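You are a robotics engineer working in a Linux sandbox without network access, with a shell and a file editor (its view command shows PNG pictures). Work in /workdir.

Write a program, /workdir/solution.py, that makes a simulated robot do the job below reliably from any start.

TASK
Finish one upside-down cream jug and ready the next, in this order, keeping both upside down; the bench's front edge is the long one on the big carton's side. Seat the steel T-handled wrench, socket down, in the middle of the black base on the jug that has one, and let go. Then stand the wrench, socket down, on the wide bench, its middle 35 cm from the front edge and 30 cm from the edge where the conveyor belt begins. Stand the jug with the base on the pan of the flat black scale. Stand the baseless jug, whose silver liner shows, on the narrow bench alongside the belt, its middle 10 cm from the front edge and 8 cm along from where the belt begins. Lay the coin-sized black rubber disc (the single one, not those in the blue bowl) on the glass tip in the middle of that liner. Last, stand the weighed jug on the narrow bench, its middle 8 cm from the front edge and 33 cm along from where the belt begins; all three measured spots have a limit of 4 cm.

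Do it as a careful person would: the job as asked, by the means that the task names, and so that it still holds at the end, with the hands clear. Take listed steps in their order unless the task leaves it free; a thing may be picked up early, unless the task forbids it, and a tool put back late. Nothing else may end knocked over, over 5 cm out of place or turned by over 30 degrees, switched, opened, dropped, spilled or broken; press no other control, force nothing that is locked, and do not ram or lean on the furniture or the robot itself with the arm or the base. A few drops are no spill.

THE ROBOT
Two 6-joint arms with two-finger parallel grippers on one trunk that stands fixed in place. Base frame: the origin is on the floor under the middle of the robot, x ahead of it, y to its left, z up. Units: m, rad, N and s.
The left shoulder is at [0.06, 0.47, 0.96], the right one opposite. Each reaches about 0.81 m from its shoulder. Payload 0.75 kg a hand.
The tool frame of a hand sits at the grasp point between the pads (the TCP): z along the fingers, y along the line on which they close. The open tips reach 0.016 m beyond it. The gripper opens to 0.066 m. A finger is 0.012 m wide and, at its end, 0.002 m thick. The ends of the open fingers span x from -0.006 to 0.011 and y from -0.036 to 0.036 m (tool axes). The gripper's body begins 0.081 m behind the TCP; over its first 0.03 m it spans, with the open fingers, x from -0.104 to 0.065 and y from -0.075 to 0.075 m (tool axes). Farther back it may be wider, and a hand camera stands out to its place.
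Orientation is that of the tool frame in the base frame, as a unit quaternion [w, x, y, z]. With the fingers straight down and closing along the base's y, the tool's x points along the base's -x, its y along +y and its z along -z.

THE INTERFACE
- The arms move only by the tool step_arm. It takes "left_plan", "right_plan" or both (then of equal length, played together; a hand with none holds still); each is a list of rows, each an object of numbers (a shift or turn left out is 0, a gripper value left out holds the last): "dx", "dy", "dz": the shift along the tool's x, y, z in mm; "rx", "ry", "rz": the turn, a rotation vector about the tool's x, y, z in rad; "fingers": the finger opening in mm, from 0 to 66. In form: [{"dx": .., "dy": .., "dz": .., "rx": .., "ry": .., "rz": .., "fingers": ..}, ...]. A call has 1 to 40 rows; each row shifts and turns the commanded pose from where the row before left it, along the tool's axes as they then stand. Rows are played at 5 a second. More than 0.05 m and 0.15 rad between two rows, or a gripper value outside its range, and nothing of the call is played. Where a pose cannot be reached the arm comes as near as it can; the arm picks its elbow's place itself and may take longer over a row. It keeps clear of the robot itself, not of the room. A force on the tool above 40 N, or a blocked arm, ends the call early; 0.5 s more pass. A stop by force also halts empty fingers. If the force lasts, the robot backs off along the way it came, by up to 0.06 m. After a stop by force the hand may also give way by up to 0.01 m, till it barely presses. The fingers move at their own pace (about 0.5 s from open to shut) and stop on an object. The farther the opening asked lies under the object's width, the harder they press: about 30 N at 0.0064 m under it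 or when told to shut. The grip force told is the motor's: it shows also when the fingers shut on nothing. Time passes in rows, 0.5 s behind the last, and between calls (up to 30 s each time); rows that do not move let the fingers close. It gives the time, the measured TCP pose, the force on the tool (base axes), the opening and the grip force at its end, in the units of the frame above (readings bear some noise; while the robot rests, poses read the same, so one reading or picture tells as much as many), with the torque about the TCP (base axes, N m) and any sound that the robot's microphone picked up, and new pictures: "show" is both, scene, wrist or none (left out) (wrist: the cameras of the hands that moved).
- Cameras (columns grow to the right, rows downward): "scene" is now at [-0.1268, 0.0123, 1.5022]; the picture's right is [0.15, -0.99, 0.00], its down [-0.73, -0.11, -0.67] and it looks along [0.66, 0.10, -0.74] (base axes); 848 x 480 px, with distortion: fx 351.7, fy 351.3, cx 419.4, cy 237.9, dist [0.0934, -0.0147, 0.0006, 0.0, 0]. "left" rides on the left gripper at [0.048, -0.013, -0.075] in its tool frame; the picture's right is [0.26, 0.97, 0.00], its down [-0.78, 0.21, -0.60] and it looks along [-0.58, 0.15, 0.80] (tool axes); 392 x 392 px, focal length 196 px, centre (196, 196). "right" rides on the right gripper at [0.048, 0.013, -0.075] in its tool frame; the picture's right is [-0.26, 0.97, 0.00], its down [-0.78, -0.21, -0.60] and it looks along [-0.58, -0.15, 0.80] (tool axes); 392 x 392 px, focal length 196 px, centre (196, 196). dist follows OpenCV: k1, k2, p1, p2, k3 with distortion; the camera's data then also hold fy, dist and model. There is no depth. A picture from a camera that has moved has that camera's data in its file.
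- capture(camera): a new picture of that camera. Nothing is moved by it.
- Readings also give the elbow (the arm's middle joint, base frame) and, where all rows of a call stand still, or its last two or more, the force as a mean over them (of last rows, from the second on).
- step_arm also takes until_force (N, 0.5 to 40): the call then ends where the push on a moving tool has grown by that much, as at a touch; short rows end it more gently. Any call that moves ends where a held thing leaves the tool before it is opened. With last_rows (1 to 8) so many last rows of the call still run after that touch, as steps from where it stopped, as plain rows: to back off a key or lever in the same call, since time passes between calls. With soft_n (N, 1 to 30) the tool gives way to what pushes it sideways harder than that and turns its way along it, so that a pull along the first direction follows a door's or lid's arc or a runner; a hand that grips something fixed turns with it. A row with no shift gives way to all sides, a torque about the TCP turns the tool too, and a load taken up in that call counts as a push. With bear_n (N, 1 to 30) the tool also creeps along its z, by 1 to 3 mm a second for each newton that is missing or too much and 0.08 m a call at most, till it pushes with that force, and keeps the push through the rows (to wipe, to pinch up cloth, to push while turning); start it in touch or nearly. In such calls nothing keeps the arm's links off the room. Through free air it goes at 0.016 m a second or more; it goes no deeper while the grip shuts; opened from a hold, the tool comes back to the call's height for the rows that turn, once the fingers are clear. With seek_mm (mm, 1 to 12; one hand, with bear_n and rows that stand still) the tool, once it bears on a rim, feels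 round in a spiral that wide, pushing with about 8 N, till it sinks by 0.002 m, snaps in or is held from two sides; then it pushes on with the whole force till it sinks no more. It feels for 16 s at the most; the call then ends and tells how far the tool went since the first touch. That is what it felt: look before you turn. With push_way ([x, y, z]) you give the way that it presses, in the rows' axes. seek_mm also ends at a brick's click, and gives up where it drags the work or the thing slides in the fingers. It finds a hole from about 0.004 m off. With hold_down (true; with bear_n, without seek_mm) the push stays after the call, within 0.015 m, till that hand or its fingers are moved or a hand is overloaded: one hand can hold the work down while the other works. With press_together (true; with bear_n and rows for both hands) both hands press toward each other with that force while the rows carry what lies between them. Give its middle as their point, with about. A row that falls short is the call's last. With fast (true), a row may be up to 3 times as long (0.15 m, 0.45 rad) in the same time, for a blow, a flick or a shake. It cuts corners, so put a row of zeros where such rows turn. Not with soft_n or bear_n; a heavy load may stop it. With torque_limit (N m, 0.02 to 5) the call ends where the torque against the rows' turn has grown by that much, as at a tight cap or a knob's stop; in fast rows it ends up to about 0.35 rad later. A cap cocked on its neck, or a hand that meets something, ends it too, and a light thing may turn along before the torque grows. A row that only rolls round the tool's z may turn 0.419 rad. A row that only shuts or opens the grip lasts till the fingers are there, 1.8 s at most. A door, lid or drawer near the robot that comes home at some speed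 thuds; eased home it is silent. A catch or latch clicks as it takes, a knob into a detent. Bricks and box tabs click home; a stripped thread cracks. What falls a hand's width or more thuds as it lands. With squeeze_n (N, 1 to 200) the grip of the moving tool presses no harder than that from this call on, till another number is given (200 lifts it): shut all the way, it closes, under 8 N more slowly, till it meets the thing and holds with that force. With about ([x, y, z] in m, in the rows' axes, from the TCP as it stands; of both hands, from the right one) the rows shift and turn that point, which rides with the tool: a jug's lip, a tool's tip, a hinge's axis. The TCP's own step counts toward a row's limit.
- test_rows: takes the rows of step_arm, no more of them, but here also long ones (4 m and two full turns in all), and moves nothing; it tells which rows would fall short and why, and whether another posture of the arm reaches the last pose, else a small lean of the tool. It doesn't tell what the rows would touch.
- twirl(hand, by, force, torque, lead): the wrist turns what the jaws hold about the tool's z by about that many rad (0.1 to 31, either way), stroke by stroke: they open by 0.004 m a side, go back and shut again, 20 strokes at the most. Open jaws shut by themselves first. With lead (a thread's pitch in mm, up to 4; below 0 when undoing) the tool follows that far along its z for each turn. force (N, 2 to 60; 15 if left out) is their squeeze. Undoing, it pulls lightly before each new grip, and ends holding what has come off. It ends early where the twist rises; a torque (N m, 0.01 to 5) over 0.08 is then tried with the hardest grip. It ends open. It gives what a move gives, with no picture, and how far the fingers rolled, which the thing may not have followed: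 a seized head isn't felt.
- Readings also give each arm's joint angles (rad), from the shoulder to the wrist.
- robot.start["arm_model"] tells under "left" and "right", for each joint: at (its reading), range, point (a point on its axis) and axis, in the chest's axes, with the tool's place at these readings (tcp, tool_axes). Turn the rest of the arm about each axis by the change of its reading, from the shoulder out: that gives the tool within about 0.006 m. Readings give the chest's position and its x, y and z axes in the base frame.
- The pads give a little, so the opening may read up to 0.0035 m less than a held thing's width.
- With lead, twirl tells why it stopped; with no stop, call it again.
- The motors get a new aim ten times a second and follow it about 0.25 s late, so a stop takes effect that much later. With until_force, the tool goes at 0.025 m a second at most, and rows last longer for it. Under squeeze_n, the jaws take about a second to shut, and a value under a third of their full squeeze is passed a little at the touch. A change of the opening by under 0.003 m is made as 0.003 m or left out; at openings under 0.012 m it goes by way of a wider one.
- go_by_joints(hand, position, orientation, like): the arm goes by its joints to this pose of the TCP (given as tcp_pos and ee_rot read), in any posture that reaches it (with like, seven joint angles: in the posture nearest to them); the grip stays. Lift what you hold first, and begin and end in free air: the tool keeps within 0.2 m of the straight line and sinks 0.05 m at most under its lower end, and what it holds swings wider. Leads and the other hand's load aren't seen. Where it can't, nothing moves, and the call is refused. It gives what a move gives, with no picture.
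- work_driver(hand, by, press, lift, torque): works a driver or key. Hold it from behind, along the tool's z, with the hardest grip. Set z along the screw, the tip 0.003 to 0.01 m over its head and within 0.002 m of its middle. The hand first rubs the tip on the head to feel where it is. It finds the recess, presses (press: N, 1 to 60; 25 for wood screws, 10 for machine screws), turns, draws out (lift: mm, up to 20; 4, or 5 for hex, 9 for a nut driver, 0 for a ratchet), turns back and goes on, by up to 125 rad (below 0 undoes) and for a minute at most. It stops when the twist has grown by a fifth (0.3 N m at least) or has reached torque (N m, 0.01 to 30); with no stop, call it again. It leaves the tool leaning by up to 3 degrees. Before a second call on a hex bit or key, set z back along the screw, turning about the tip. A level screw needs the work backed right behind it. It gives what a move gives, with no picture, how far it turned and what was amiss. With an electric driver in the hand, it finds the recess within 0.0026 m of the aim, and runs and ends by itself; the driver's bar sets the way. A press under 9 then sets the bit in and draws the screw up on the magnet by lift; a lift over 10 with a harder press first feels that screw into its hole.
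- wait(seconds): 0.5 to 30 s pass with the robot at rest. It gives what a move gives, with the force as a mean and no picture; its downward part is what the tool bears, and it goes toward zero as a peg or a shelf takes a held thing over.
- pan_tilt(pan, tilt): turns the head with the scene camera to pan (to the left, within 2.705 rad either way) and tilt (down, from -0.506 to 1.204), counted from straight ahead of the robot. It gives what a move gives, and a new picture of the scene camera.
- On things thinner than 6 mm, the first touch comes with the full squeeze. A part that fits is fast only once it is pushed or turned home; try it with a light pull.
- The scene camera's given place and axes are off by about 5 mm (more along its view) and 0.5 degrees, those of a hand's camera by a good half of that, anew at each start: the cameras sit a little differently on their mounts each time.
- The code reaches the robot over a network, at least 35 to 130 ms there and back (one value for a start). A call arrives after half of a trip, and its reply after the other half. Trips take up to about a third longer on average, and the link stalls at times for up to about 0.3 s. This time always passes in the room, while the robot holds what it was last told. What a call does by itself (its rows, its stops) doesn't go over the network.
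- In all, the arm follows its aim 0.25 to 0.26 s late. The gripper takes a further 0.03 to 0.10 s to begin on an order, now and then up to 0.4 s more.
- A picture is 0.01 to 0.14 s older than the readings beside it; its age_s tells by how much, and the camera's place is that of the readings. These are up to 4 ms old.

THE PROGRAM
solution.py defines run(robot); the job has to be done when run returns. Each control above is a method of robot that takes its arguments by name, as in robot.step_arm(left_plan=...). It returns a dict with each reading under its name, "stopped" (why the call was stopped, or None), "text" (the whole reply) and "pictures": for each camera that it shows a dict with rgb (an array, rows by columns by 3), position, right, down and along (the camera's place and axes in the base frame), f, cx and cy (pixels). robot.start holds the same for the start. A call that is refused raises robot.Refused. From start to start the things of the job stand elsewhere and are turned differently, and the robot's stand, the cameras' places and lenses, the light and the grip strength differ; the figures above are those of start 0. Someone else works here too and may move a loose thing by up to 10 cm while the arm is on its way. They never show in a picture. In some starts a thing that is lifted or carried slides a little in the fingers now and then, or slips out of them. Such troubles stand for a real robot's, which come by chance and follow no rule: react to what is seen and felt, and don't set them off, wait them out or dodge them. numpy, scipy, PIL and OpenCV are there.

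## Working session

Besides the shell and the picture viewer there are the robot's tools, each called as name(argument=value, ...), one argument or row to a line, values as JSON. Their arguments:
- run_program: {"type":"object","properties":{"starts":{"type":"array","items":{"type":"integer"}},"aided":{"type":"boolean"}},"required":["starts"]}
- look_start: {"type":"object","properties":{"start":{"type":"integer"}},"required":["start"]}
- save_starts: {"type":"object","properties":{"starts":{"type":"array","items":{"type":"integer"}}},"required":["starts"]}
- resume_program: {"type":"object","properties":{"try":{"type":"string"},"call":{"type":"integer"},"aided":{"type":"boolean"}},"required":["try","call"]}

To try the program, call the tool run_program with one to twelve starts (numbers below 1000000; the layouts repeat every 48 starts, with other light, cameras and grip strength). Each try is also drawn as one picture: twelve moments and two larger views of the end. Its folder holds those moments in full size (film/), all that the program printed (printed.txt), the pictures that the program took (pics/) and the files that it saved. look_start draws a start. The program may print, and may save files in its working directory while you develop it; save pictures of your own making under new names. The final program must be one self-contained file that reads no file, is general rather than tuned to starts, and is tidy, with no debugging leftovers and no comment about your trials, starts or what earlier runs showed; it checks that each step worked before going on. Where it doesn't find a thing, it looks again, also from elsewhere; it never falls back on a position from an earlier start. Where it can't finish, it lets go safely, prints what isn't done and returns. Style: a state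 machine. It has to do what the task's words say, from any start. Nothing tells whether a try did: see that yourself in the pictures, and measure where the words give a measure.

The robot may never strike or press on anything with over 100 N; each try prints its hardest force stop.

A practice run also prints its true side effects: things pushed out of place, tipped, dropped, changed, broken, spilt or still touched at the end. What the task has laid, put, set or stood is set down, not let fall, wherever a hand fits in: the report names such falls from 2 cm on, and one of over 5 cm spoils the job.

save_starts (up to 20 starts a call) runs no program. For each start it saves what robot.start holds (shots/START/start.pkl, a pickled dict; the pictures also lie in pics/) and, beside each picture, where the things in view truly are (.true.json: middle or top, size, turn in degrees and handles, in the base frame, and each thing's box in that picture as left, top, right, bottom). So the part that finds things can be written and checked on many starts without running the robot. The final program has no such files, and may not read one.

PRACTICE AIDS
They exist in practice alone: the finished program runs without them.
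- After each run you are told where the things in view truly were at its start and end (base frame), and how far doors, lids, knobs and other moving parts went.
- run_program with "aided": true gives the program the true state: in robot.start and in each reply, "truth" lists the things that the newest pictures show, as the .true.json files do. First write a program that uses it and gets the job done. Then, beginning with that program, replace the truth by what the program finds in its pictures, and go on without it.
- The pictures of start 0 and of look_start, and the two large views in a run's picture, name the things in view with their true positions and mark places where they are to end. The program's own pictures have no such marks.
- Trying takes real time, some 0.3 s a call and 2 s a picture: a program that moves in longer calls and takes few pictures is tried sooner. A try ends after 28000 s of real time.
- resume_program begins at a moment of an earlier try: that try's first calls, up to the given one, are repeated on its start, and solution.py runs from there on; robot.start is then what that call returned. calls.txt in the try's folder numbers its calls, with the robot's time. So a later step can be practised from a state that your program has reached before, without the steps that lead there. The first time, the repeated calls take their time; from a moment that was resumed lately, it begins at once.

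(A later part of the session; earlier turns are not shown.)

run_program(
  starts=[144,148,153,160,165,166,167,168,169,170,172,173],
  aided=true,
)

```text
start 144: the program ran to its end; ended at 481 s after 237 calls; force stops 0; side effects: none; picture: runs/054_start144/film.png
truly, at the start (base frame, m): socket wrench middle [0.438, -0.288, 0.756], turned -136.0 degrees; jug base middle [0.428, -0.122, 0.96], turned 78.0 degrees; end bench top [0.78, 0.8, 0.72], turned -90.0 degrees; based vacuum jug middle [0.433, -0.098, 0.841], turned 78.0 degrees; baseless vacuum jug middle [0.464, 0.149, 0.841], turned -173.0 degrees; rubber tip guard middle [0.43, -0.21, 0.724], turned -90.0 degrees; glass tip of the liner top [0.489, 0.152, 0.943], turned 67.0 degrees; jug base middle [0.509, -0.45, 0.896], turned -52.0 degrees; jug base middle [0.511, -0.45, 0.878], turned 80.0 degrees; jug lid middle [0.429, -0.119, 0.729], turned to 0.0 degrees (shut 0.0, open 70.0); jug base middle [0.51, -0.45, 0.86], turned -171.0 degrees; jug base middle [0.509, -0.45, 0.842], turned 35.0 degrees
truly, at the end (base frame, m): socket wrench middle [0.709, 0.332, 0.756], turned -88.0 degrees; jug base middle [0.429, -0.291, 0.96], turned 76.0 degrees; end bench top [0.78, 0.8, 0.72], turned -90.0 degrees; based vacuum jug middle [0.435, -0.267, 0.841], turned 76.0 degrees; kitchen scale pan top [0.6, -0.182, 0.738], turned 0.0 degrees; baseless vacuum jug middle [0.442, -0.03, 0.841], turned -177.0 degrees; rubber tip guard middle [0.467, -0.029, 0.948], turned -124.0 degrees; glass tip of the liner top [0.467, -0.029, 0.943], turned 63.0 degrees; jug base middle [0.509, -0.45, 0.896], turned -52.0 degrees; jug base middle [0.511, -0.45, 0.878], turned 80.0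 degrees; jug base middle [0.51, -0.45, 0.86], turned -171.0 degrees; jug base middle [0.509, -0.45, 0.842], turned 35.0 degrees; jug base middle [0.511, -0.45, 0.824], turned 156.0 degrees; jug base middle [0.426, -0.572, 0.77], turned 108.0 degrees; jug base middle [0.51, -0.45, 0.806], turned 62.0 degrees; jug base middle [0.426, -0.572, 0.752], turned 62.0 degrees
truly, parts that move: jug lid turns from 0 (shut) to 70 (open) degrees: 0 at the start, 0 to 0 on the way, 0 at the end; kitchen scale tare button slides from 0 (shut) to 2 (open) mm: -0 at the start, -0 to -0 on the way, -0 at the end; jug lid turns from 0 (shut) to 70 (open) degrees: 0 at the start, 0 to 0 on the way, 0 at the end; jug lid turns from 0 (shut) to 70 (open) degrees: 0 at the start, 0 to 0 on the way, 0 at the end; mains switch turns from 0 (shut) to 90 (open) degrees: 90 at the start, 90 to 90 on the way, 90 at the end; start button slides from 0 (shut) to 4 (open) mm: -0 at the start, -0 to -0 on the way, -0 at the end; stop button slides from 0 (shut) to 4 (open) mm: -0 at the start, -0 to -0 on the way, -0 at the end; jug lid turns from 0 (shut) to 70 (open) degrees: 0 at the start, 0 to 0 on the way, 0 at the end
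The job is done.
calls 237 clock 480.5

start 148: the program ran to its end; ended at 554 s after 284 calls; force stops 0; side effects: none; picture: runs/054_start148/film.png
truly, at the start (base frame, m): socket wrench middle [0.388, -0.288, 0.756], turned -136.0 degrees; jug base middle [0.378, -0.122, 0.96], turned 78.0 degrees; end bench top [0.73, 0.8, 0.72], turned -90.0 degrees; based vacuum jug middle [0.383, -0.098, 0.841], turned 78.0 degrees; baseless vacuum jug middle [0.454, 0.11, 0.841], turned 180.0 degrees; rubber tip guard middle [0.38, -0.21, 0.724], turned -90.0 degrees; glass tip of the liner top [0.479, 0.11, 0.943], turned 60.0 degrees; jug lid middle [0.379, -0.119, 0.729], turned to 0.0 degrees (shut 0.0, open 70.0); jug base middle [0.459, -0.45, 0.896], turned -52.0 degrees; jug lid middle [0.476, 0.11, 0.729], turned to 0.0 degrees (shut 0.0, open 70.0); jug base middle [0.461, -0.45, 0.878], turned 80.0 degrees
truly, at the end (base frame, m): socket wrench middle [0.66, 0.336, 0.756], turned -79.0 degrees; jug base middle [0.374, -0.298, 0.96], turned 68.0 degrees; end bench top [0.73, 0.8, 0.72], turned -90.0 degrees; based vacuum jug middle [0.383, -0.275, 0.841], turned 68.0 degrees; kitchen scale pan top [0.55, -0.182, 0.738], turned 0.0 degrees; baseless vacuum jug middle [0.392, -0.03, 0.841], turned 177.0 degrees; rubber tip guard middle [0.417, -0.032, 0.948], turned -92.0 degrees; glass tip of the liner top [0.417, -0.031, 0.943], turned 57.0 degrees; jug base middle [0.459, -0.45, 0.896], turned -52.0 degrees; jug base middle [0.461, -0.45, 0.878], turned 80.0 degrees; jug base middle [0.461, -0.45, 0.86], turned -171.0 degrees; jug base middle [0.46, -0.45, 0.842], turned 35.0 degrees; jug base middle [0.461, -0.45,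 0.824], turned 156.0 degrees; jug base middle [0.46, -0.45, 0.806], turned 62.0 degrees; jug base middle [0.376, -0.571, 0.77], turned 108.0 degrees; jug base middle [0.46, -0.45, 0.788], turned -36.0 degrees
truly, parts that move: jug lid turns from 0 (shut) to 70 (open) degrees: 0 at the start, 0 to 0 on the way, 0 at the end; jug lid turns from 0 (shut) to 70 (open) degrees: 0 at the start, 0 to 0 on the way, 0 at the end; jug lid turns from 0 (shut) to 70 (open) degrees: 0 at the start, 0 to 0 on the way, 0 at the end; kitchen scale tare button slides from 0 (shut) to 2 (open) mm: -0 at the start, -0 to -0 on the way, -0 at the end; jug lid turns from 0 (shut) to 70 (open) degrees: 0 at the start, 0 to 0 on the way, 0 at the end; mains switch turns from 0 (shut) to 90 (open) degrees: 90 at the start, 90 to 90 on the way, 90 at the end; start button slides from 0 (shut) to 4 (open) mm: -0 at the start, -0 to -0 on the way, -0 at the end; jug lid turns from 0 (shut) to 70 (open) degrees: 0 at the start, 0 to 0 on the way, 0 at the end
The job is done.
calls 284 clock 554.2

start 153: the program ran to its end; ended at 1020 s after 601 calls; force stops 0; side effects: tip guard tipped; picture: runs/054_start153/film.png
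truly, at the start (base frame, m): socket wrench middle [0.388, -0.288, 0.756], turned -136.0 degrees; jug base middle [0.378, -0.122, 0.96], turned 78.0 degrees; end bench top [0.73, 0.8, 0.72], turned -90.0 degrees; based vacuum jug middle [0.383, -0.098, 0.841], turned 78.0 degrees; baseless vacuum jug middle [0.499, 0.135, 0.841], turned -14.0 degrees; rubber tip guard middle [0.38, -0.21, 0.724], turned -90.0 degrees; glass tip of the liner top [0.475, 0.141, 0.943], turned -134.0 degrees; jug base middle [0.459, -0.45, 0.896], turned -52.0 degrees; jug base middle [0.461, -0.45, 0.878], turned 80.0 degrees; jug base middle [0.46, -0.45, 0.86], turned -171.0 degrees; jug lid middle [0.379, -0.119, 0.729], turned to 0.0 degrees (shut 0.0, open 70.0); jug base middle [0.459, -0.45, 0.842], turned 35.0 degrees; jug base middle [0.461, -0.45, 0.824], turned 156.0 degrees
truly, at the end (base frame, m): socket wrench middle [0.644, 0.362, 0.756], turned -81.0 degrees; jug base middle [0.555, -0.18, 0.978], turned 77.0 degrees; end bench top [0.73, 0.8, 0.72], turned -90.0 degrees; based vacuum jug middle [0.561, -0.156, 0.859], turned 77.0 degrees; baseless vacuum jug middle [0.417, -0.039, 0.841], turned -31.0 degrees; rubber tip guard middle [0.376, -0.037, 0.946], turned 33.0 degrees; glass tip of the liner top [0.395, -0.027, 0.943], turned -151.0 degrees; jug base middle [0.459, -0.45, 0.896], turned -52.0 degrees; jug base middle [0.461, -0.45, 0.878], turned 80.0 degrees; jug base middle [0.46, -0.45, 0.86], turned -171.0 degrees; jug base middle [0.459, -0.45, 0.842], turned 35.0 degrees; jug base middle [0.461, -0.45, 0.824], turned 156.0 degrees; jug base middle [0.376, -0.572, 0.77], turned 108.0 degrees; jug base middle [0.46, -0.45, 0.806], turned 62.0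 degrees; jug base middle [0.46, -0.45, 0.788], turned -36.0 degrees; jug base middle [0.376, -0.572, 0.752], turned 62.0 degrees
truly, parts that move: jug lid turns from 0 (shut) to 70 (open) degrees: 0 at the start, 0 to 0 on the way, 0 at the end; kitchen scale tare button slides from 0 (shut) to 2 (open) mm: -0 at the start, -0 to -0 on the way, -0 at the end; mains switch turns from 0 (shut) to 90 (open) degrees: 90 at the start, 90 to 90 on the way, 90 at the end; start button slides from 0 (shut) to 4 (open) mm: -0 at the start, -0 to -0 on the way, -0 at the end; stop button slides from 0 (shut) to 4 (open) mm: -0 at the start, -0 to -0 on the way, -0 at the end; jug lid turns from 0 (shut) to 70 (open) degrees: 0 at the start, 0 to 0 on the way, 0 at the end; jug lid turns from 0 (shut) to 70 (open) degrees: 0 at the start, 0 to 0 on the way, 0 at the end; jug lid turns from 0 (shut) to 70 (open) degrees: 0 at the start, 0 to 0 on the way, 0 at the end
Trouble while laying the disc on the glass tip: the right arm was stopped: stopped in row 8 (right hand): the held thing left the tool; the commanded pose is now the measured one.
Trouble while laying the disc on the glass tip: the disc sits askew in the fingers.
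Trouble while laying the disc on the glass tip: no hand can take the disc where it has to go.
Trouble while laying the disc on the glass tip: the disc is not to be found.
Trouble while laying the disc on the glass tip: the disc is not to be found.
Not done: laying the disc on the glass tip; standing the weighed jug on the narrow bench; making sure that all still stands.
calls 601 clock 1020.0

start 160: the program ran to its end; ended at 527 s after 251 calls; force stops 0; side effects: none; picture: runs/054_start160/film.png
truly, at the start (base frame, m): socket wrench middle [0.388, -0.288, 0.756], turned -136.0 degrees; jug base middle [0.378, -0.122, 0.96], turned 78.0 degrees; end bench top [0.73, 0.8, 0.72], turned -90.0 degrees; based vacuum jug middle [0.383, -0.098, 0.841], turned 78.0 degrees; baseless vacuum jug middle [0.522, 0.135, 0.841], turned -2.0 degrees; rubber tip guard middle [0.38, -0.21, 0.724], turned -90.0 degrees; glass tip of the liner top [0.497, 0.136, 0.943], turned -122.0 degrees; jug base middle [0.459, -0.45, 0.896], turned -52.0 degrees; jug base middle [0.461, -0.45, 0.878], turned 80.0 degrees; jug base middle [0.461, -0.45, 0.86], turned -171.0 degrees; jug lid middle [0.379, -0.119, 0.729], turned to 0.0 degrees (shut 0.0, open 70.0); jug base middle [0.46, -0.45, 0.842], turned 35.0 degrees; jug base middle [0.461, -0.45, 0.824], turned 156.0 degrees; jug base middle [0.46, -0.45, 0.806], turned 62.0 degrees
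truly, at the end (base frame, m): socket wrench middle [0.672, 0.352, 0.756], turned -81.0 degrees; jug base middle [0.37, -0.292, 0.96], turned 69.0 degrees; end bench top [0.73, 0.8, 0.72], turned -90.0 degrees; based vacuum jug middle [0.379, -0.269, 0.841], turned 69.0 degrees; kitchen scale pan top [0.55, -0.182, 0.738], turned 0.0 degrees; baseless vacuum jug middle [0.412, -0.043, 0.841], turned 2.0 degrees; rubber tip guard middle [0.387, -0.044, 0.948], turned -103.0 degrees; glass tip of the liner top [0.387, -0.044, 0.943], turned -118.0 degrees; jug base middle [0.459, -0.45, 0.896], turned -52.0 degrees; jug base middle [0.461, -0.45, 0.878], turned 80.0 degrees; jug base middle [0.461, -0.45, 0.86], turned -171.0 degrees; jug base middle [0.46, -0.45, 0.842], turned 35.0 degrees; jug base middle [0.461, -0.45, 0.824], turned 156.0 degrees; jug base middle [0.376, -0.571, 0.77], turned 108.0 degrees; jug base middle [0.46, -0.45, 0.806], turned 62.0 degrees; jug base middle [0.376, -0.572, 0.752], turned 62.0 degrees
truly, parts that move: jug lid turns from 0 (shut) to 70 (open) degrees: 0 at the start, 0 to 0 on the way, 0 at the end; kitchen scale tare button slides from 0 (shut) to 2 (open) mm: -0 at the start, -0 to -0 on the way, -0 at the end; mains switch turns from 0 (shut) to 90 (open) degrees: 90 at the start, 90 to 90 on the way, 90 at the end; start button slides from 0 (shut) to 4 (open) mm: -0 at the start, -0 to -0 on the way, -0 at the end; stop button slides from 0 (shut) to 4 (open) mm: -0 at the start, -0 to -0 on the way, -0 at the end
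The job is done.
calls 251 clock 527.4

start 165: the program ran to its end; ended at 878 s after 372 calls; force stops 0; side effects: tip guard tipped; tip guard was dropped, not set down; picture: runs/054_start165/film.png
truly, at the start (base frame, m): socket wrench middle [0.388, -0.288, 0.756], turned -136.0 degrees; jug base middle [0.378, -0.122, 0.96], turned 78.0 degrees; end bench top [0.73, 0.8, 0.72], turned -90.0 degrees; based vacuum jug middle [0.383, -0.098, 0.841], turned 78.0 degrees; baseless vacuum jug middle [0.488, 0.136, 0.841], turned 7.0 degrees; rubber tip guard middle [0.38, -0.21, 0.724], turned -90.0 degrees; glass tip of the liner top [0.463, 0.133, 0.943], turned -113.0 degrees; jug base middle [0.459, -0.45, 0.896], turned -52.0 degrees; jug lid middle [0.379, -0.119, 0.729], turned to 0.0 degrees (shut 0.0, open 70.0); jug base middle [0.461, -0.45, 0.878], turned 80.0 degrees; jug base middle [0.46, -0.45, 0.86], turned -171.0 degrees; jug base middle [0.459, -0.45, 0.842], turned 35.0 degrees; jug base middle [0.461, -0.45, 0.824], turned 156.0 degrees
truly, at the end (base frame, m): socket wrench middle [0.668, 0.341, 0.756], turned -47.0 degrees; jug base middle [0.546, -0.177, 0.978], turned 46.0 degrees; end bench top [0.73, 0.8, 0.72], turned -90.0 degrees; based vacuum jug middle [0.563, -0.159, 0.859], turned 46.0 degrees; baseless vacuum jug middle [0.41, -0.032, 0.841], turned 5.0 degrees; glass tip of the liner top [0.385, -0.035, 0.943], turned -115.0 degrees; jug base middle [0.459, -0.45, 0.896], turned -52.0 degrees; jug base middle [0.461, -0.45, 0.878], turned 80.0 degrees; jug base middle [0.46, -0.45, 0.86], turned -171.0 degrees; jug base middle [0.459, -0.45, 0.842], turned 35.0 degrees; jug base middle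 [0.461, -0.45, 0.824], turned 156.0 degrees; jug base middle [0.376, -0.572, 0.77], turned 108.0 degrees; jug base middle [0.46, -0.45, 0.806], turned 62.0 degrees; jug base middle [0.46, -0.45, 0.788], turned -36.0 degrees; jug base middle [0.376, -0.572, 0.752], turned 62.0 degrees; jug base middle [0.459, -0.45, 0.77], turned 9.0 degrees
truly, parts that move: jug lid turns from 0 (shut) to 70 (open) degrees: 0 at the start, 0 to 0 on the way, 0 at the end; kitchen scale tare button slides from 0 (shut) to 2 (open) mm: -0 at the start, -0 to -0 on the way, -0 at the end; mains switch turns from 0 (shut) to 90 (open) degrees: 90 at the start, 90 to 90 on the way, 90 at the end; start button slides from 0 (shut) to 4 (open) mm: -0 at the start, -0 to -0 on the way, -0 at the end; stop button slides from 0 (shut) to 4 (open) mm: -0 at the start, -0 to -0 on the way, -0 at the end
sured one.
Trouble while laying the disc on the glass tip: the disc is not where it was.
Trouble while laying the disc on the glass tip: the disc is not where it was.
Trouble while laying the disc on the glass tip: the disc is not where it was.
Trouble while laying the disc on the glass tip: the disc is not to be found.
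Trouble while laying the disc on the glass tip: the disc is not to be found.
Trouble while laying the disc on the glass tip: the disc is not to be found.
Trouble while laying the disc on the glass tip: the disc is not to be found.
Not done: laying the disc on the glass tip; standing the weighed jug on the narrow bench; making sure that all still stands.
calls 372 clock 878.4

start 166: the program ran to its end; ended at 608 s after 291 calls; force stops 0; side effects: none; picture: runs/054_start166/film.png
truly, at the start (base frame, m): socket wrench middle [0.388, -0.338, 0.756], turned -136.0 degrees; jug base middle [0.378, -0.172, 0.96], turned 78.0 degrees; based vacuum jug middle [0.383, -0.148, 0.841], turned 78.0 degrees; kitchen scale pan top [0.55, -0.232, 0.738], turned 0.0 degrees; baseless vacuum jug middle [0.462, 0.097, 0.841], turned -175.0 degrees; rubber tip guard middle [0.38, -0.26, 0.724], turned -90.0 degrees; glass tip of the liner top [0.487, 0.099, 0.943], turned 65.0 degrees; jug base middle [0.459, -0.5, 0.896], turned -52.0 degrees; jug base middle [0.46, -0.5, 0.878], turned 80.0 degrees; jug base middle [0.46, -0.5, 0.86], turned -171.0 degrees; jug base middle [0.459, -0.5, 0.842], turned 35.0 degrees; jug base middle [0.461, -0.5, 0.824], turned 156.0 degrees; jug lid middle [0.379, -0.169, 0.729], turned to 0.0 degrees (shut 0.0, open 70.0); jug base middle [0.46, -0.5, 0.806], turned 62.0 degrees; jug base middle [0.46, -0.5, 0.788], turned -36.0 degrees; jug lid middle [0.484, 0.099, 0.729], turned to 0.0 degrees (shut 0.0, open 70.0)
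truly, at the end (base frame, m): socket wrench middle [0.662, 0.291, 0.756], turned -95.0 degrees; jug base middle [0.381, -0.346, 0.96], turned 78.0 degrees; end bench top [0.73, 0.75, 0.72], turned -90.0 degrees; based vacuum jug middle [0.386, -0.322, 0.841], turned 78.0 degrees; kitchen scale pan top [0.55, -0.232, 0.738], turned 0.0 degrees; baseless vacuum jug middle [0.4, -0.089, 0.841], turned -157.0 degrees; rubber tip guard middle [0.423, -0.079, 0.948], turned -74.0 degrees; glass tip of the liner top [0.423, -0.079, 0.943], turned 83.0 degrees; jug base middle [0.459, -0.5, 0.896], turned -52.0 degrees; jug base middle [0.46, -0.5, 0.878], turned 80.0 degrees; jug base middle [0.46, -0.5, 0.86], turned -171.0 degrees; jug base middle [0.459, -0.5, 0.842], turned 35.0 degrees; jug base middle [0.461, -0.5, 0.824], turned 156.0 degrees; jug base middle [0.46, -0.5, 0.806], turned 62.0 degrees; jug base middle [0.46, -0.5, 0.788], turned -36.0 degrees; jug base middle [0.376, -0.622, 0.77], turned 108.0 degrees
truly, parts that move: jug lid turns from 0 (shut) to 70 (open) degrees: 0 at the start, 0 to 0 on the way, 0 at the end; jug lid turns from 0 (shut) to 70 (open) degrees: 0 at the start, 0 to 0 on the way, 0 at the end; jug lid turns from 0 (shut) to 70 (open) degrees: 0 at the start, 0 to 0 on the way, 0 at the end; kitchen scale tare button slides from 0 (shut) to 2 (open) mm: -0 at the start, -0 to -0 on the way, -0 at the end; mains switch turns from 0 (shut) to 90 (open) degrees: 90 at the start, 90 to 90 on the way, 90 at the end; start button slides from 0 (shut) to 4 (open) mm: -0 at the start, -0 to -0 on the way, -0 at the end; stop button slides from 0 (shut) to 4 (open) mm: -0 at the start, -0 to -0 on the way, -0 at the end; jug lid turns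 from 0 (shut) to 70 (open) degrees: 0 at the start, 0 to 0 on the way, 0 at the end
Trouble while laying the disc on the glass tip: the disc is not where it was.
Trouble while laying the disc on the glass tip: the fingers did not shut on the disc as they should.
The job is done.
calls 291 clock 608.0

start 167: the program ran to its end; ended at 489 s after 239 calls; force stops 0; side effects: none; picture: runs/054_start167/film.png
truly, at the start (base frame, m): socket wrench middle [0.388, -0.288, 0.756], turned -136.0 degrees; jug base middle [0.378, -0.122, 0.96], turned 78.0 degrees; end bench top [0.73, 0.8, 0.72], turned -90.0 degrees; based vacuum jug middle [0.383, -0.098, 0.841], turned 78.0 degrees; baseless vacuum jug middle [0.522, 0.153, 0.841], turned 5.0 degrees; rubber tip guard middle [0.38, -0.21, 0.724], turned -90.0 degrees; glass tip of the liner top [0.497, 0.151, 0.943], turned -115.0 degrees; jug base middle [0.459, -0.45, 0.896], turned -52.0 degrees; jug base middle [0.461, -0.45, 0.878], turned 80.0 degrees; jug base middle [0.461, -0.45, 0.86], turned -171.0 degrees; jug lid middle [0.379, -0.119, 0.729], turned to 0.0 degrees (shut 0.0, open 70.0); jug base middle [0.46, -0.45, 0.842], turned 35.0 degrees; jug base middle [0.461, -0.45, 0.824], turned 156.0 degrees; jug base middle [0.46, -0.45, 0.806], turned 62.0 degrees
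truly, at the end (base frame, m): socket wrench middle [0.654, 0.351, 0.756], turned -90.0 degrees; jug base middle [0.381, -0.293, 0.96], turned 75.0 degrees; end bench top [0.73, 0.8, 0.72], turned -90.0 degrees; based vacuum jug middle [0.388, -0.269, 0.841], turned 75.0 degrees; kitchen scale pan top [0.55, -0.182, 0.738], turned 0.0 degrees; baseless vacuum jug middle [0.408, -0.031, 0.841], turned 20.0 degrees; rubber tip guard middle [0.385, -0.04, 0.948], turned -89.0 degrees; glass tip of the liner top [0.385, -0.04, 0.943], turned -100.0 degrees; jug base middle [0.459, -0.45, 0.896], turned -52.0 degrees; jug base middle [0.461, -0.45, 0.878], turned 80.0 degrees; jug base middle [0.461, -0.45, 0.86], turned -171.0 degrees; jug base middle [0.46, -0.45, 0.842], turned 35.0 degrees; jug base middle [0.461, -0.45, 0.824], turned 156.0 degrees; jug base middle [0.376, -0.571, 0.77], turned 108.0 degrees; jug base middle [0.46, -0.45, 0.806], turned 62.0 degrees; jug base middle [0.46, -0.45, 0.788], turned -36.0 degrees
truly, parts that move: jug lid turns from 0 (shut) to 70 (open) degrees: 0 at the start, 0 to 0 on the way, 0 at the end; kitchen scale tare button slides from 0 (shut) to 2 (open) mm: -0 at the start, -0 to -0 on the way, -0 at the end; start button slides from 0 (shut) to 4 (open) mm: -0 at the start, -0 to -0 on the way, -0 at the end; mains switch turns from 0 (shut) to 90 (open) degrees: 90 at the start, 90 to 90 on the way, 90 at the end; stop button slides from 0 (shut) to 4 (open) mm: -0 at the start, -0 to -0 on the way, -0 at the end; jug lid turns from 0 (shut) to 70 (open) degrees: 0 at the start, 0 to 0 on the way, 0 at the end; jug lid turns from 0 (shut) to 70 (open) degrees: 0 at the start, 0 to 0 on the way, 0 at the end; jug lid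 turns from 0 (shut) to 70 (open) degrees: 0 at the start, 0 to 0 on the way, 0 at the end
The job is done.
calls 239 clock 488.8

start 168: the program ran to its end; ended at 416 s after 158 calls; force stops 0; side effects: wrench tipped; picture: runs/054_start168/film.png
truly, at the start (base frame, m): socket wrench middle [0.338, -0.288, 0.756], turned -136.0 degrees; jug base middle [0.328, -0.122, 0.96], turned 78.0 degrees; based vacuum jug middle [0.333, -0.098, 0.841], turned 78.0 degrees; kitchen scale pan top [0.5, -0.182, 0.738], turned 0.0 degrees; baseless vacuum jug middle [0.356, 0.131, 0.841], turned 171.0 degrees; rubber tip guard middle [0.33, -0.21, 0.724], turned -90.0 degrees; glass tip of the liner top [0.381, 0.127, 0.943], turned 51.0 degrees; jug base middle [0.409, -0.45, 0.896], turned -52.0 degrees; jug base middle [0.411, -0.45, 0.878], turned 80.0 degrees; jug base middle [0.411, -0.45, 0.86], turned -171.0 degrees; jug base middle [0.41, -0.45, 0.842], turned 35.0 degrees; jug lid middle [0.378, 0.127, 0.729], turned to 0.0 degrees (shut 0.0, open 70.0); jug base middle [0.411, -0.45, 0.824], turned 156.0 degrees; jug lid middle [0.329, -0.119, 0.729], turned to 0.0 degrees (shut 0.0, open 70.0); jug base middle [0.41, -0.45, 0.806], turned 62.0 degrees; jug base middle [0.41, -0.45, 0.788], turned -36.0 degrees
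truly, at the end (base frame, m): socket wrench middle [0.701, 0.373, 0.755], turned -47.0 degrees; jug base middle [0.328, -0.122, 0.96], turned 78.0 degrees; end bench top [0.68, 0.8, 0.72], turned -90.0 degrees; based vacuum jug middle [0.333, -0.098, 0.841], turned 78.0 degrees; kitchen scale pan top [0.5, -0.182, 0.738], turned 0.0 degrees; baseless vacuum jug middle [0.356, 0.131, 0.841], turned 171.0 degrees; rubber tip guard middle [0.33, -0.21, 0.724], turned -90.0 degrees; glass tip of the liner top [0.381, 0.127, 0.943], turned 51.0 degrees; jug base middle [0.409, -0.45, 0.896], turned -52.0 degrees; jug base middle [0.411, -0.45, 0.878], turned 80.0 degrees; jug base middle [0.411, -0.45, 0.86], turned -171.0 degrees; jug base middle [0.41, -0.45, 0.842], turned 35.0 degrees; jug base middle [0.411, -0.45, 0.824], turned 156.0 degrees; jug base middle [0.41, -0.45, 0.806], turned 62.0 degrees; jug base middle [0.326, -0.571, 0.77], turned 108.0 degrees; jug base middle [0.41, -0.45, 0.788], turned -36.0 degrees
truly, parts that move: jug lid turns from 0 (shut) to 70 (open) degrees: 0 at the start, 0 to 0 on the way, 0 at the end; jug lid turns from 0 (shut) to 70 (open) degrees: 0 at the start, 0 to 0 on the way, 0 at the end; jug lid turns from 0 (shut) to 70 (open) degrees: 0 at the start, 0 to 0 on the way, 0 at the end; mains switch turns from 0 (shut) to 90 (open) degrees: 90 at the start, 90 to 90 on the way, 90 at the end; start button slides from 0 (shut) to 4 (open) mm: -0 at the start, -0 to -0 on the way, -0 at the end; stop button slides from 0 (shut) to 4 (open) mm: -0 at the start, -0 to -0 on the way, -0 at the end
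.
Trouble while standing the wrench on the wide bench: the wrench is not to be found.
Trouble while standing the wrench on the wide bench: the wrench is not to be found.
Trouble while standing the wrench on the wide bench: the wrench is not to be found.
Trouble while standing the wrench on the wide bench: the wrench is not to be found.
Trouble while standing the wrench on the wide bench: the wrench is not to be found.
Not done: standing the wrench on the wide bench; standing the jug with the base on the scale; standing the baseless jug on the narrow bench; laying the disc on the glass tip; standing the weighed jug on the narrow bench; making sure that all still stands.
calls 158 clock 416.0

start 169: the program ran to its end; ended at 511 s after 236 calls; force stops 0; side effects: none; picture: runs/054_start169/film.png
truly, at the start (base frame, m): socket wrench middle [0.388, -0.338, 0.756], turned -136.0 degrees; jug base middle [0.378, -0.172, 0.96], turned 78.0 degrees; based vacuum jug middle [0.383, -0.148, 0.841], turned 78.0 degrees; kitchen scale pan top [0.55, -0.232, 0.738], turned 0.0 degrees; baseless vacuum jug middle [0.43, 0.085, 0.841], turned 176.0 degrees; rubber tip guard middle [0.38, -0.26, 0.724], turned -90.0 degrees; glass tip of the liner top [0.455, 0.083, 0.943], turned 56.0 degrees; jug base middle [0.459, -0.5, 0.896], turned -52.0 degrees; jug base middle [0.46, -0.5, 0.878], turned 80.0 degrees; jug base middle [0.46, -0.5, 0.86], turned -171.0 degrees; jug base middle [0.459, -0.5, 0.842], turned 35.0 degrees; jug base middle [0.461, -0.5, 0.824], turned 156.0 degrees; jug lid middle [0.379, -0.169, 0.729], turned to 0.0 degrees (shut 0.0, open 70.0); jug base middle [0.46, -0.5, 0.806], turned 62.0 degrees; jug lid middle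 [0.452, 0.083, 0.729], turned to 0.0 degrees (shut 0.0, open 70.0); jug base middle [0.46, -0.5, 0.788], turned -36.0 degrees
truly, at the end (base frame, m): socket wrench middle [0.655, 0.297, 0.756], turned -106.0 degrees; jug base middle [0.381, -0.34, 0.96], turned 69.0 degrees; end bench top [0.73, 0.75, 0.72], turned -90.0 degrees; based vacuum jug middle [0.39, -0.316, 0.841], turned 69.0 degrees; kitchen scale pan top [0.55, -0.232, 0.738], turned 0.0 degrees; baseless vacuum jug middle [0.392, -0.092, 0.841], turned -166.0 degrees; rubber tip guard middle [0.416, -0.086, 0.948], turned -106.0 degrees; glass tip of the liner top [0.416, -0.086, 0.943], turned 74.0 degrees; jug base middle [0.459, -0.5, 0.896], turned -52.0 degrees; jug base middle [0.46, -0.5, 0.878], turned 80.0 degrees; jug base middle [0.46, -0.5, 0.86], turned -171.0 degrees; jug base middle [0.459, -0.5, 0.842], turned 35.0 degrees; jug base middle [0.461, -0.5, 0.824], turned 156.0 degrees; jug base middle [0.46, -0.5, 0.806], turned 62.0 degrees; jug base middle [0.376, -0.622, 0.77], turned 108.0 degrees; jug base middle [0.46, -0.5, 0.788], turned -36.0 degrees
truly, parts that move: jug lid turns from 0 (shut) to 70 (open) degrees: 0 at the start, 0 to 0 on the way, 0 at the end; jug lid turns from 0 (shut) to 70 (open) degrees: 0 at the start, 0 to 0 on the way, 0 at the end; jug lid turns from 0 (shut) to 70 (open) degrees: 0 at the start, 0 to 0 on the way, 0 at the end; kitchen scale tare button slides from 0 (shut) to 2 (open) mm: -0 at the start, -0 to -0 on the way, -0 at the end; jug lid turns from 0 (shut) to 70 (open) degrees: 0 at the start, 0 to 0 on the way, 0 at the end; mains switch turns from 0 (shut) to 90 (open) degrees: 90 at the start, 90 to 90 on the way, 90 at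 the end; start button slides from 0 (shut) to 4 (open) mm: -0 at the start, -0 to -0 on the way, -0 at the end; stop button slides from 0 (shut) to 4 (open) mm: -0 at the start, -0 to -0 on the way, -0 at the end
Trouble while standing the wrench on the wide bench: the left arm was stopped: stopped in row 6 (left hand): the held thing left the tool; the commanded pose is now the measured one.
The job is done.
calls 236 clock 511.0

start 170: the program ran to its end; ended at 430 s after 237 calls; force stops 0; side effects: none; picture: runs/054_start170/film.png
truly, at the start (base frame, m): socket wrench middle [0.388, -0.238, 0.756], turned -136.0 degrees; jug base middle [0.378, -0.072, 0.96], turned 78.0 degrees; end bench top [0.73, 0.85, 0.72], turned -90.0 degrees; based vacuum jug middle [0.383, -0.048, 0.841], turned 78.0 degrees; baseless vacuum jug middle [0.398, 0.181, 0.841], turned -174.0 degrees; rubber tip guard middle [0.38, -0.16, 0.724], turned -90.0 degrees; glass tip of the liner top [0.423, 0.184, 0.943], turned 66.0 degrees; jug lid middle [0.379, -0.069, 0.729], turned to 0.0 degrees (shut 0.0, open 70.0); jug base middle [0.459, -0.4, 0.896], turned -52.0 degrees; jug lid middle [0.42, 0.184, 0.729], turned to 0.0 degrees (shut 0.0, open 70.0); jug base middle [0.461, -0.4, 0.878], turned 80.0 degrees; jug base middle [0.461, -0.4, 0.86], turned -171.0 degrees
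truly, at the end (base frame, m): socket wrench middle [0.642, 0.403, 0.756], turned -120.0 degrees; jug base middle [0.378, -0.242, 0.96], turned 73.0 degrees; end bench top [0.73, 0.85, 0.72], turned -90.0 degrees; based vacuum jug middle [0.386, -0.218, 0.841], turned 73.0 degrees; kitchen scale pan top [0.55, -0.132, 0.738], turned 0.0 degrees; baseless vacuum jug middle [0.391, 0.015, 0.841], turned -178.0 degrees; rubber tip guard middle [0.415, 0.016, 0.948], turned -44.0 degrees; glass tip of the liner top [0.415, 0.016, 0.943], turned 62.0 degrees; jug base middle [0.459, -0.4, 0.896], turned -52.0 degrees; jug base middle [0.461, -0.4, 0.878], turned 80.0 degrees; jug base middle [0.461, -0.4, 0.86], turned -171.0 degrees; jug base middle [0.46, -0.4, 0.842], turned 35.0 degrees; jug base middle [0.461, -0.4, 0.824], turned 156.0 degrees; jug base middle [0.376, -0.521, 0.77], turned 108.0 degrees; jug base middle [0.384, -0.82, 0.914], turned 148.0 degrees; jug base middle [0.46, -0.4, 0.806], turned 62.0 degrees
truly, parts that move: jug lid turns from 0 (shut) to 70 (open) degrees: 0 at the start, 0 to 0 on the way, 0 at the end; jug lid turns from 0 (shut) to 70 (open) degrees: 0 at the start, 0 to 0 on the way, 0 at the end; jug lid turns from 0 (shut) to 70 (open) degrees: 0 at the start, 0 to 0 on the way, 0 at the end; kitchen scale tare button slides from 0 (shut) to 2 (open) mm: -0 at the start, -0 to -0 on the way, -0 at the end; jug lid turns from 0 (shut) to 70 (open) degrees: 0 at the start, 0 to 0 on the way, 0 at the end; jug lid turns from 0 (shut) to 70 (open) degrees: 0 at the start, 0 to 0 on the way, 0 at the end; jug lid turns from 0 (shut) to 70 (open) degrees: 0 at the start, 0 to 0 on the way, 0 at the end; jug lid turns from 0 (shut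) to 70 (open) degrees: 0 at the start, 0 to 0 on the way, 0 at the end
The job is done.
calls 237 clock 430.4

start 172: the program ran to its end; ended at 408 s after 127 calls; force stops 0; side effects: none; picture: runs/054_start172/film.png
truly, at the start (base frame, m): socket wrench middle [0.388, -0.238, 0.756], turned -136.0 degrees; jug base middle [0.378, -0.072, 0.96], turned 78.0 degrees; end bench top [0.73, 0.85, 0.72], turned -90.0 degrees; based vacuum jug middle [0.383, -0.048, 0.841], turned 78.0 degrees; baseless vacuum jug middle [0.396, 0.195, 0.841], turned -171.0 degrees; rubber tip guard middle [0.38, -0.16, 0.724], turned -90.0 degrees; glass tip of the liner top [0.421, 0.199, 0.943], turned 69.0 degrees; jug base middle [0.459, -0.4, 0.896], turned -52.0 degrees; jug base middle [0.461, -0.4, 0.878], turned 80.0 degrees; jug lid middle [0.379, -0.069, 0.729], turned to 0.0 degrees (shut 0.0, open 70.0); jug lid middle [0.418, 0.198, 0.729], turned to 0.0 degrees (shut 0.0, open 70.0); jug base middle [0.46, -0.4, 0.86], turned -171.0 degrees; jug base middle [0.459, -0.4, 0.842], turned 35.0 degrees
truly, at the end (base frame, m): socket wrench middle [0.413, -0.204, 0.756], turned -137.0 degrees; jug base middle [0.378, -0.072, 0.96], turned 78.0 degrees; end bench top [0.73, 0.85, 0.72], turned -90.0 degrees; based vacuum jug middle [0.383, -0.048, 0.841], turned 78.0 degrees; baseless vacuum jug middle [0.396, 0.195, 0.841], turned -171.0 degrees; rubber tip guard middle [0.38, -0.16, 0.724], turned -90.0 degrees; glass tip of the liner top [0.421, 0.199, 0.943], turned 69.0 degrees; jug lid middle [0.379, -0.069, 0.729], turned to 0.0 degrees (shut 0.0, open 70.0); jug base middle [0.459, -0.4, 0.896], turned -52.0 degrees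; jug base middle [0.461, -0.4, 0.878], turned 80.0 degrees; jug base middle [0.46, -0.4, 0.86], turned -171.0 degrees; jug base middle [0.459, -0.4, 0.842], turned 35.0 degrees; kitchen scale middle [0.55, -0.15, 0.729], turned 0.0 degrees; jug base middle [0.461, -0.4, 0.824], turned 156.0 degrees; jug base middle [0.46, -0.4, 0.806], turned 62.0 degrees; jug base middle [0.46, -0.4, 0.788], turned -36.0 degrees
truly, parts that move: jug lid turns from 0 (shut) to 70 (open) degrees: 0 at the start, 0 to 0 on the way, 0 at the end; jug lid turns from 0 (shut) to 70 (open) degrees: 0 at the start, 0 to 0 on the way, 0 at the end; jug lid turns from 0 (shut) to 70 (open) degrees: 0 at the start, 0 to 0 on the way, 0 at the end
ght arm fell short.
Trouble while seating the wrench in the base: the right arm fell short.
Trouble while seating the wrench in the base: the right arm fell short.
Trouble while seating the wrench in the base: the right arm fell short.
Trouble while seating the wrench in the base: the right arm has no free way.
Trouble while seating the wrench in the base: the right arm has no free way.
Not done: seating the wrench in the base; standing the wrench on the wide bench; standing the jug with the base on the scale; standing the baseless jug on the narrow bench; laying the disc on the glass tip; standing the weighed jug on the narrow bench; making sure that all still stands.
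calls 127 clock 407.7

start 173: the program ran to its end; ended at 474 s after 229 calls; force stops 0; side effects: none; picture: runs/054_start173/film.png
truly, at the start (base frame, m): socket wrench middle [0.388, -0.288, 0.756], turned -136.0 degrees; jug base middle [0.378, -0.122, 0.96], turned 78.0 degrees; end bench top [0.73, 0.8, 0.72], turned -90.0 degrees; based vacuum jug middle [0.383, -0.098, 0.841], turned 78.0 degrees; baseless vacuum jug middle [0.401, 0.122, 0.841], turned -175.0 degrees; rubber tip guard middle [0.38, -0.21, 0.724], turned -90.0 degrees; glass tip of the liner top [0.426, 0.124, 0.943], turned 65.0 degrees; jug base middle [0.459, -0.45, 0.896], turned -52.0 degrees; jug base middle [0.461, -0.45, 0.878], turned 80.0 degrees; jug lid middle [0.379, -0.119, 0.729], turned to 0.0 degrees (shut 0.0, open 70.0); jug base middle [0.461, -0.45, 0.86], turned -171.0 degrees; jug lid middle [0.423, 0.124, 0.729], turned to 0.0 degrees (shut 0.0, open 70.0); jug base middle [0.46, -0.45, 0.842], turned 35.0 degrees; jug base middle [0.461, -0.45, 0.824], turned 156.0 degrees
truly, at the end (base frame, m): socket wrench middle [0.665, 0.332, 0.756], turned -78.0 degrees; jug base middle [0.374, -0.289, 0.96], turned 67.0 degrees; end bench top [0.73, 0.8, 0.72], turned -90.0 degrees; based vacuum jug middle [0.384, -0.266, 0.841], turned 67.0 degrees; kitchen scale pan top [0.55, -0.182, 0.738], turned 0.0 degrees; baseless vacuum jug middle [0.389, -0.036, 0.841], turned -180.0 degrees; rubber tip guard middle [0.414, -0.036, 0.948], turned -117.0 degrees; glass tip of the liner top [0.414, -0.036, 0.943], turned 60.0 degrees; jug base middle [0.459, -0.45, 0.896], turned -52.0 degrees; jug base middle [0.461, -0.45, 0.878],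 turned 80.0 degrees; jug base middle [0.461, -0.45, 0.86], turned -171.0 degrees; jug base middle [0.46, -0.45, 0.842], turned 35.0 degrees; jug base middle [0.461, -0.45, 0.824], turned 156.0 degrees; jug base middle [0.376, -0.571, 0.77], turned 108.0 degrees; jug base middle [0.46, -0.45, 0.806], turned 62.0 degrees; jug base middle [0.46, -0.45, 0.788], turned -36.0 degrees
truly, parts that move: jug lid turns from 0 (shut) to 70 (open) degrees: 0 at the start, 0 to 0 on the way, 0 at the end; jug lid turns from 0 (shut) to 70 (open) degrees: 0 at the start, 0 to 0 on the way, 0 at the end; jug lid turns from 0 (shut) to 70 (open) degrees: 0 at the start, 0 to 0 on the way, 0 at the end; kitchen scale tare button slides from 0 (shut) to 2 (open) mm: -0 at the start, -0 to -0 on the way, -0 at the end; jug lid turns from 0 (shut) to 70 (open) degrees: 0 at the start, 0 to 0 on the way, 0 at the end; mains switch turns from 0 (shut) to 90 (open) degrees: 90 at the start, 90 to 90 on the way, 90 at the end; start button slides from 0 (shut) to 4 (open) mm: -0 at the start, -0 to -0 on the way, -0 at the end; stop button slides from 0 (shut) to 4 (open) mm: -0 at the start, -0 to -0 on the way, -0 at the end
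The job is done.
calls 229 clock 473.9
```

```bash
cd /workdir && cp solution_run050.py solution.py; echo == 172; grep -v ' S \|by_joints' runs/054_start172/out.txt | sed -n '/ seat_wrench/,$p' | cut -c1-165 | head -42
```

```text
== 172
#10 seat_wrench t=16.2 socket w [ 388. -238.  756.] y-136 t0 z0.72; based va [383. -48. 841.] y78 t0 z0.72; baseless [396. 195. 841.] y-171 t0 z0.72; rubber t [ 380.
  #10-10 is_seated False true [  10.2 -165.5 -244. ] t0 dyaw 11.0 cpu 0.0
  #11-11 choose right z [0.25, 0.24, -0.94] p [ 394.  -244.5  782.2] q [ 31.9  21.6 123.9  16.   15.5 -27.1] dyaw -12 q [53.4 17.3 75.5 -7.5 68.5 22.3] cpu 0.1
  #13 find H Wrench 0.84/185 [ 391.  -244.2  717.8] yaw 46.4 tilt [-2.4 -1.1] d [-1.5  5.3 -2.2]
  #15 find H Wrench 0.81/280 [ 386.2 -234.   720.7] yaw 46.2 tilt [ 0.2 -0.2] d [-1.3  1.8  1.5]
  #11-20 take w 7.1 off [-5.5 12.9  0.7] skew [-2.3 -0.9  0.8] held-nominal [-1.7 -0.1 -0.1] cpu 0.4
  #21 STOP stretch 0.343 the right arm was stopped: stopped in row 6 (right hand): the held thing left the tool; the commanded pose is now the measured one
Trouble while seating the wrench in the base: the right arm was stopped: stopped in row 6 (right hand): the held thing left the tool; the commanded pose is now the m
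#21 let_go t=40.8 
#24 seat_wrench t=45.7 socket w [ 413. -204.  756.] y-137 t0 z0.72; based va [383. -48. 841.] y78 t0 z0.72; baseless [396. 195. 841.] y-171 t0 z0.72; rubber t [ 380.
  #24-24 is_seated False true [  35.2 -131.5 -244. ] t0 dyaw 10.0 cpu 0.0
  #26-26 choose right z [0.87, -0.38, -0.32] p [ 380.7 -251.7  783.8] q [ 63.   42.1 122.5  91.3 -69.   81.7] dyaw -8 q [  75.3   26.4   84.   -65.3   96.4 -147.1] c
Trouble while seating the wrench in the base: the right arm fell short.
#29 let_go t=67.0 
#32 seat_wrench t=71.7 socket w [ 413. -204.  756.] y-137 t0 z0.72; based va [383. -48. 841.] y78 t0 z0.72; baseless [396. 195. 841.] y-171 t0 z0.72; rubber t [ 380.
  #32-32 is_seated False true [  35.2 -131.5 -244. ] t0 dyaw 10.0 cpu 0.0
  #35-35 choose right z [0.87, -0.38, -0.32] p [ 380.5 -251.1  783.8] q [ 63.   42.1 122.4  91.3 -69.1  81.7] dyaw -8 q [  75.3   26.6   83.7  -65.3   96.5 -147.2] c
Trouble while seating the wrench in the base: the right arm fell short.
#38 let_go t=99.5 
#41 seat_wrench t=104.2 socket w [ 413. -204.  756.] y-137 t0 z0.72; based va [383. -48. 841.] y78 t0 z0.72; baseless [396. 195. 841.] y-171 t0 z0.72; rubber t [ 380
  #41-41 is_seated False true [  35.2 -131.5 -244. ] t0 dyaw 10.0 cpu 0.0
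  #44-44 choose right z [0.87, -0.38, -0.32] p [ 380.5 -251.2  783.8] q [ 63.   42.1 122.5  91.2 -69.   81.7] dyaw -8 q [  75.3   26.4   84.   -65.4   96.3 -147.2] c
Trouble while seating the wrench in the base: the right arm fell short.
#47 let_go t=132.4 
#50 seat_wrench t=137.1 socket w [ 413. -204.  756.] y-137 t0 z0.72; based va [383. -48. 841.] y78 t0 z0.72; baseless [396. 195. 841.] y-171 t0 z0.72; rubber t [ 380
  #50-50 is_seated False true [  35.2 -131.5 -244. ] t0 dyaw 10.0 cpu 0.0
  #53-53 choose right z [0.87, -0.38, -0.32] p [ 380.5 -251.3  783.8] q [ 63.   42.1 122.5  91.3 -69.   81.7] dyaw -8 q [  75.3   26.5   83.8  -65.3   96.5 -147.2] c
Trouble while seating the wrench in the base: the right arm fell short.
#56 let_go t=164.9 
#59 seat_wrench t=169.6 socket w [ 413. -204.  756.] y-137 t0 z0.72; based va [383. -48. 841.] y78 t0 z0.72; baseless [396. 195. 841.] y-171 t0 z0.72; rubber t [ 380
  #59-59 is_seated False true [  35.2 -131.5 -244. ] t0 dyaw 10.0 cpu 0.0
  #62-62 choose right z [0.87, -0.38, -0.32] p [ 380.5 -251.2  783.8] q [ 63.   42.  122.5  91.2 -69.   81.7] dyaw -8 q [  75.3   26.5   83.8  -65.3   96.5 -147.2] c
Trouble while seating the wrench in the base: the right arm fell short.
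#65 let_go t=197.5 
#68 seat_wrench t=202.2 socket w [ 413. -204.  756.] y-137 t0 z0.72; based va [383. -48. 841.] y78 t0 z0.72; baseless [396. 195. 841.] y-171 t0 z0.72; rubber t [ 380
  #68-68 is_seated False true [  35.2 -131.5 -244. ] t0 dyaw 10.0 cpu 0.0
  #71-71 choose right z [0.87, -0.38, -0.32] p [ 380.4 -251.2  783.8] q [ 63.   42.1 122.5  91.3 -69.   81.7] dyaw -8 q [  75.3   26.6   83.7  -65.3   96.6 -147.2] c
Trouble while seating the wrench in the base: the right arm fell short.
#74 let_go t=230.9 
#77 seat_wrench t=235.6 socket w [ 413. -204.  756.] y-137 t0 z0.72; based va [383. -48. 841.] y78 t0 z0.72; baseless [396. 195. 841.] y-171 t0 z0.72; rubber t [ 380
  #77-77 is_seated False true [  35.2 -131.5 -244. ] t0 dyaw 10.0 cpu 0.0
  #80-80 choose right z [0.87, -0.38, -0.32] p [ 380.7 -251.6  783.8] q [ 63.   42.  122.5  91.2 -69.   81.8] dyaw -8 q [  75.3   26.5   83.9  -65.3   96.5 -147.2] c
```

```bash
cd /workdir && echo == 168; grep -v ' S \|by_joints' runs/054_start168/out.txt | sed -n '/ stand_wrench/,$p' | cut -c1-175 | head -24
```

```text
== 168
#45 stand_wrench t=95.2 socket w [ 329. -121. 1000.] y-147 t0 z0.964; based va [333. -98. 841.] y78 t0 z0.72; baseless [356. 131. 841.] y171 t0 z0.72; rubber t [ 330. -210.  7
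  #47-47 choose left z [0.3, -0.93, -0.22] p [ 379.   -98.8 1028.5] q [ 56.   27.4  87.7 -53.7 -19.5 142.3] dyaw 60 q [  5.   48.4 114.2  -7.9 -60.2  96.3] cpu 0.2
  #51 find H WrenchedJug 0.68/232 [ 317.7 -133.8  738.6] yaw 78.0 tilt [-3.2  2. ] d [-5.9  3.4 18.2]
  #53 find H WrenchedJug 0.71/184 [ 322.9 -114.7  731.9] yaw 78.3 tilt [0.3 0.5] d [-3.   0.8  0.4]
  #47-58 take w 7.2 off [-6.9  7.6 12. ] skew [-2.5 -0.8  2.8] held-nominal [0.1 0.6 0.3] cpu 2.2
  #60 held H Wrench 0.66/109 [ 333.7 -123.6  998.5] yaw 35.0 tilt [ 3.2 -0.7] d [ 2.2 -3.  -1.3]
  #59-60 check_load w 7.2 socket w [ 337. -130. 1025.] y-147 t1 z0.986 cpu 2.5
  #61 STOP stretch 0.386 the left arm was stopped: stopped in row 40 (left hand): the held thing left the tool; the commanded pose is now the measured one
Trouble while standing the wrench on the wide bench: the left arm was stopped: stopped in row 40 (left hand): the held thing left the tool; the commanded pose is now the measu
#61 let_go t=137.5 
#64 stand_wrench t=142.6 socket w [701. 373. 755.] y-47 t90 z0.718; based va [333. -98. 841.] y78 t0 z0.72; baseless [356. 131. 841.] y171 t0 z0.72; rubber t [ 330. -210.  724
  #72 find H Wrench NONE near [ 470.  -257.   719.1] 
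  #74 find H Wrench NONE near [448.2 -77.2 719.1] 
  #76 find H Wrench 0.69/65 [ 337.  -564.3  709.9] yaw 62.5 tilt [-2.9  0.7] d [-114.1 -124.    -9.3]
  #79 find H Wrench NONE near [495.1 151.8 731.9] 
  #81 find H Wrench NONE near [542.8 372.3 731.9] 
Trouble while standing the wrench on the wide bench: the wrench is not to be found.
#81 let_go t=184.6 
#81 stand_wrench t=184.6 socket w [701. 373. 755.] y-47 t90 z0.718; based va [333. -98. 841.] y78 t0 z0.72; baseless [356. 131. 841.] y171 t0 z0.72; rubber t [ 330. -210.  724
  #85 find H BasedJug 0.85/92 [ 324.  -118.4  720.5] yaw 79.6 tilt [1.1 0.1] d [-1.4  2.7  1.4]
  #85 rest H Wrench 0.27/71 [ 325.7 -125.   966.4] yaw 80.1 tilt [ -1.9 -14.6] d [-14.1   2.6   0.3]
  #91 find H Wrench NONE near [ 468.8 -256.8  720.1] 
  #93 find H Wrench NONE near [446.9 -77.1 720.1] 
  #95 find H Wrench 0.66/77 [ 337.8 -568.5  713.4] yaw -55.6 tilt [-1.8 -2.8] d [-115.7 -129.5   -6.7]
```

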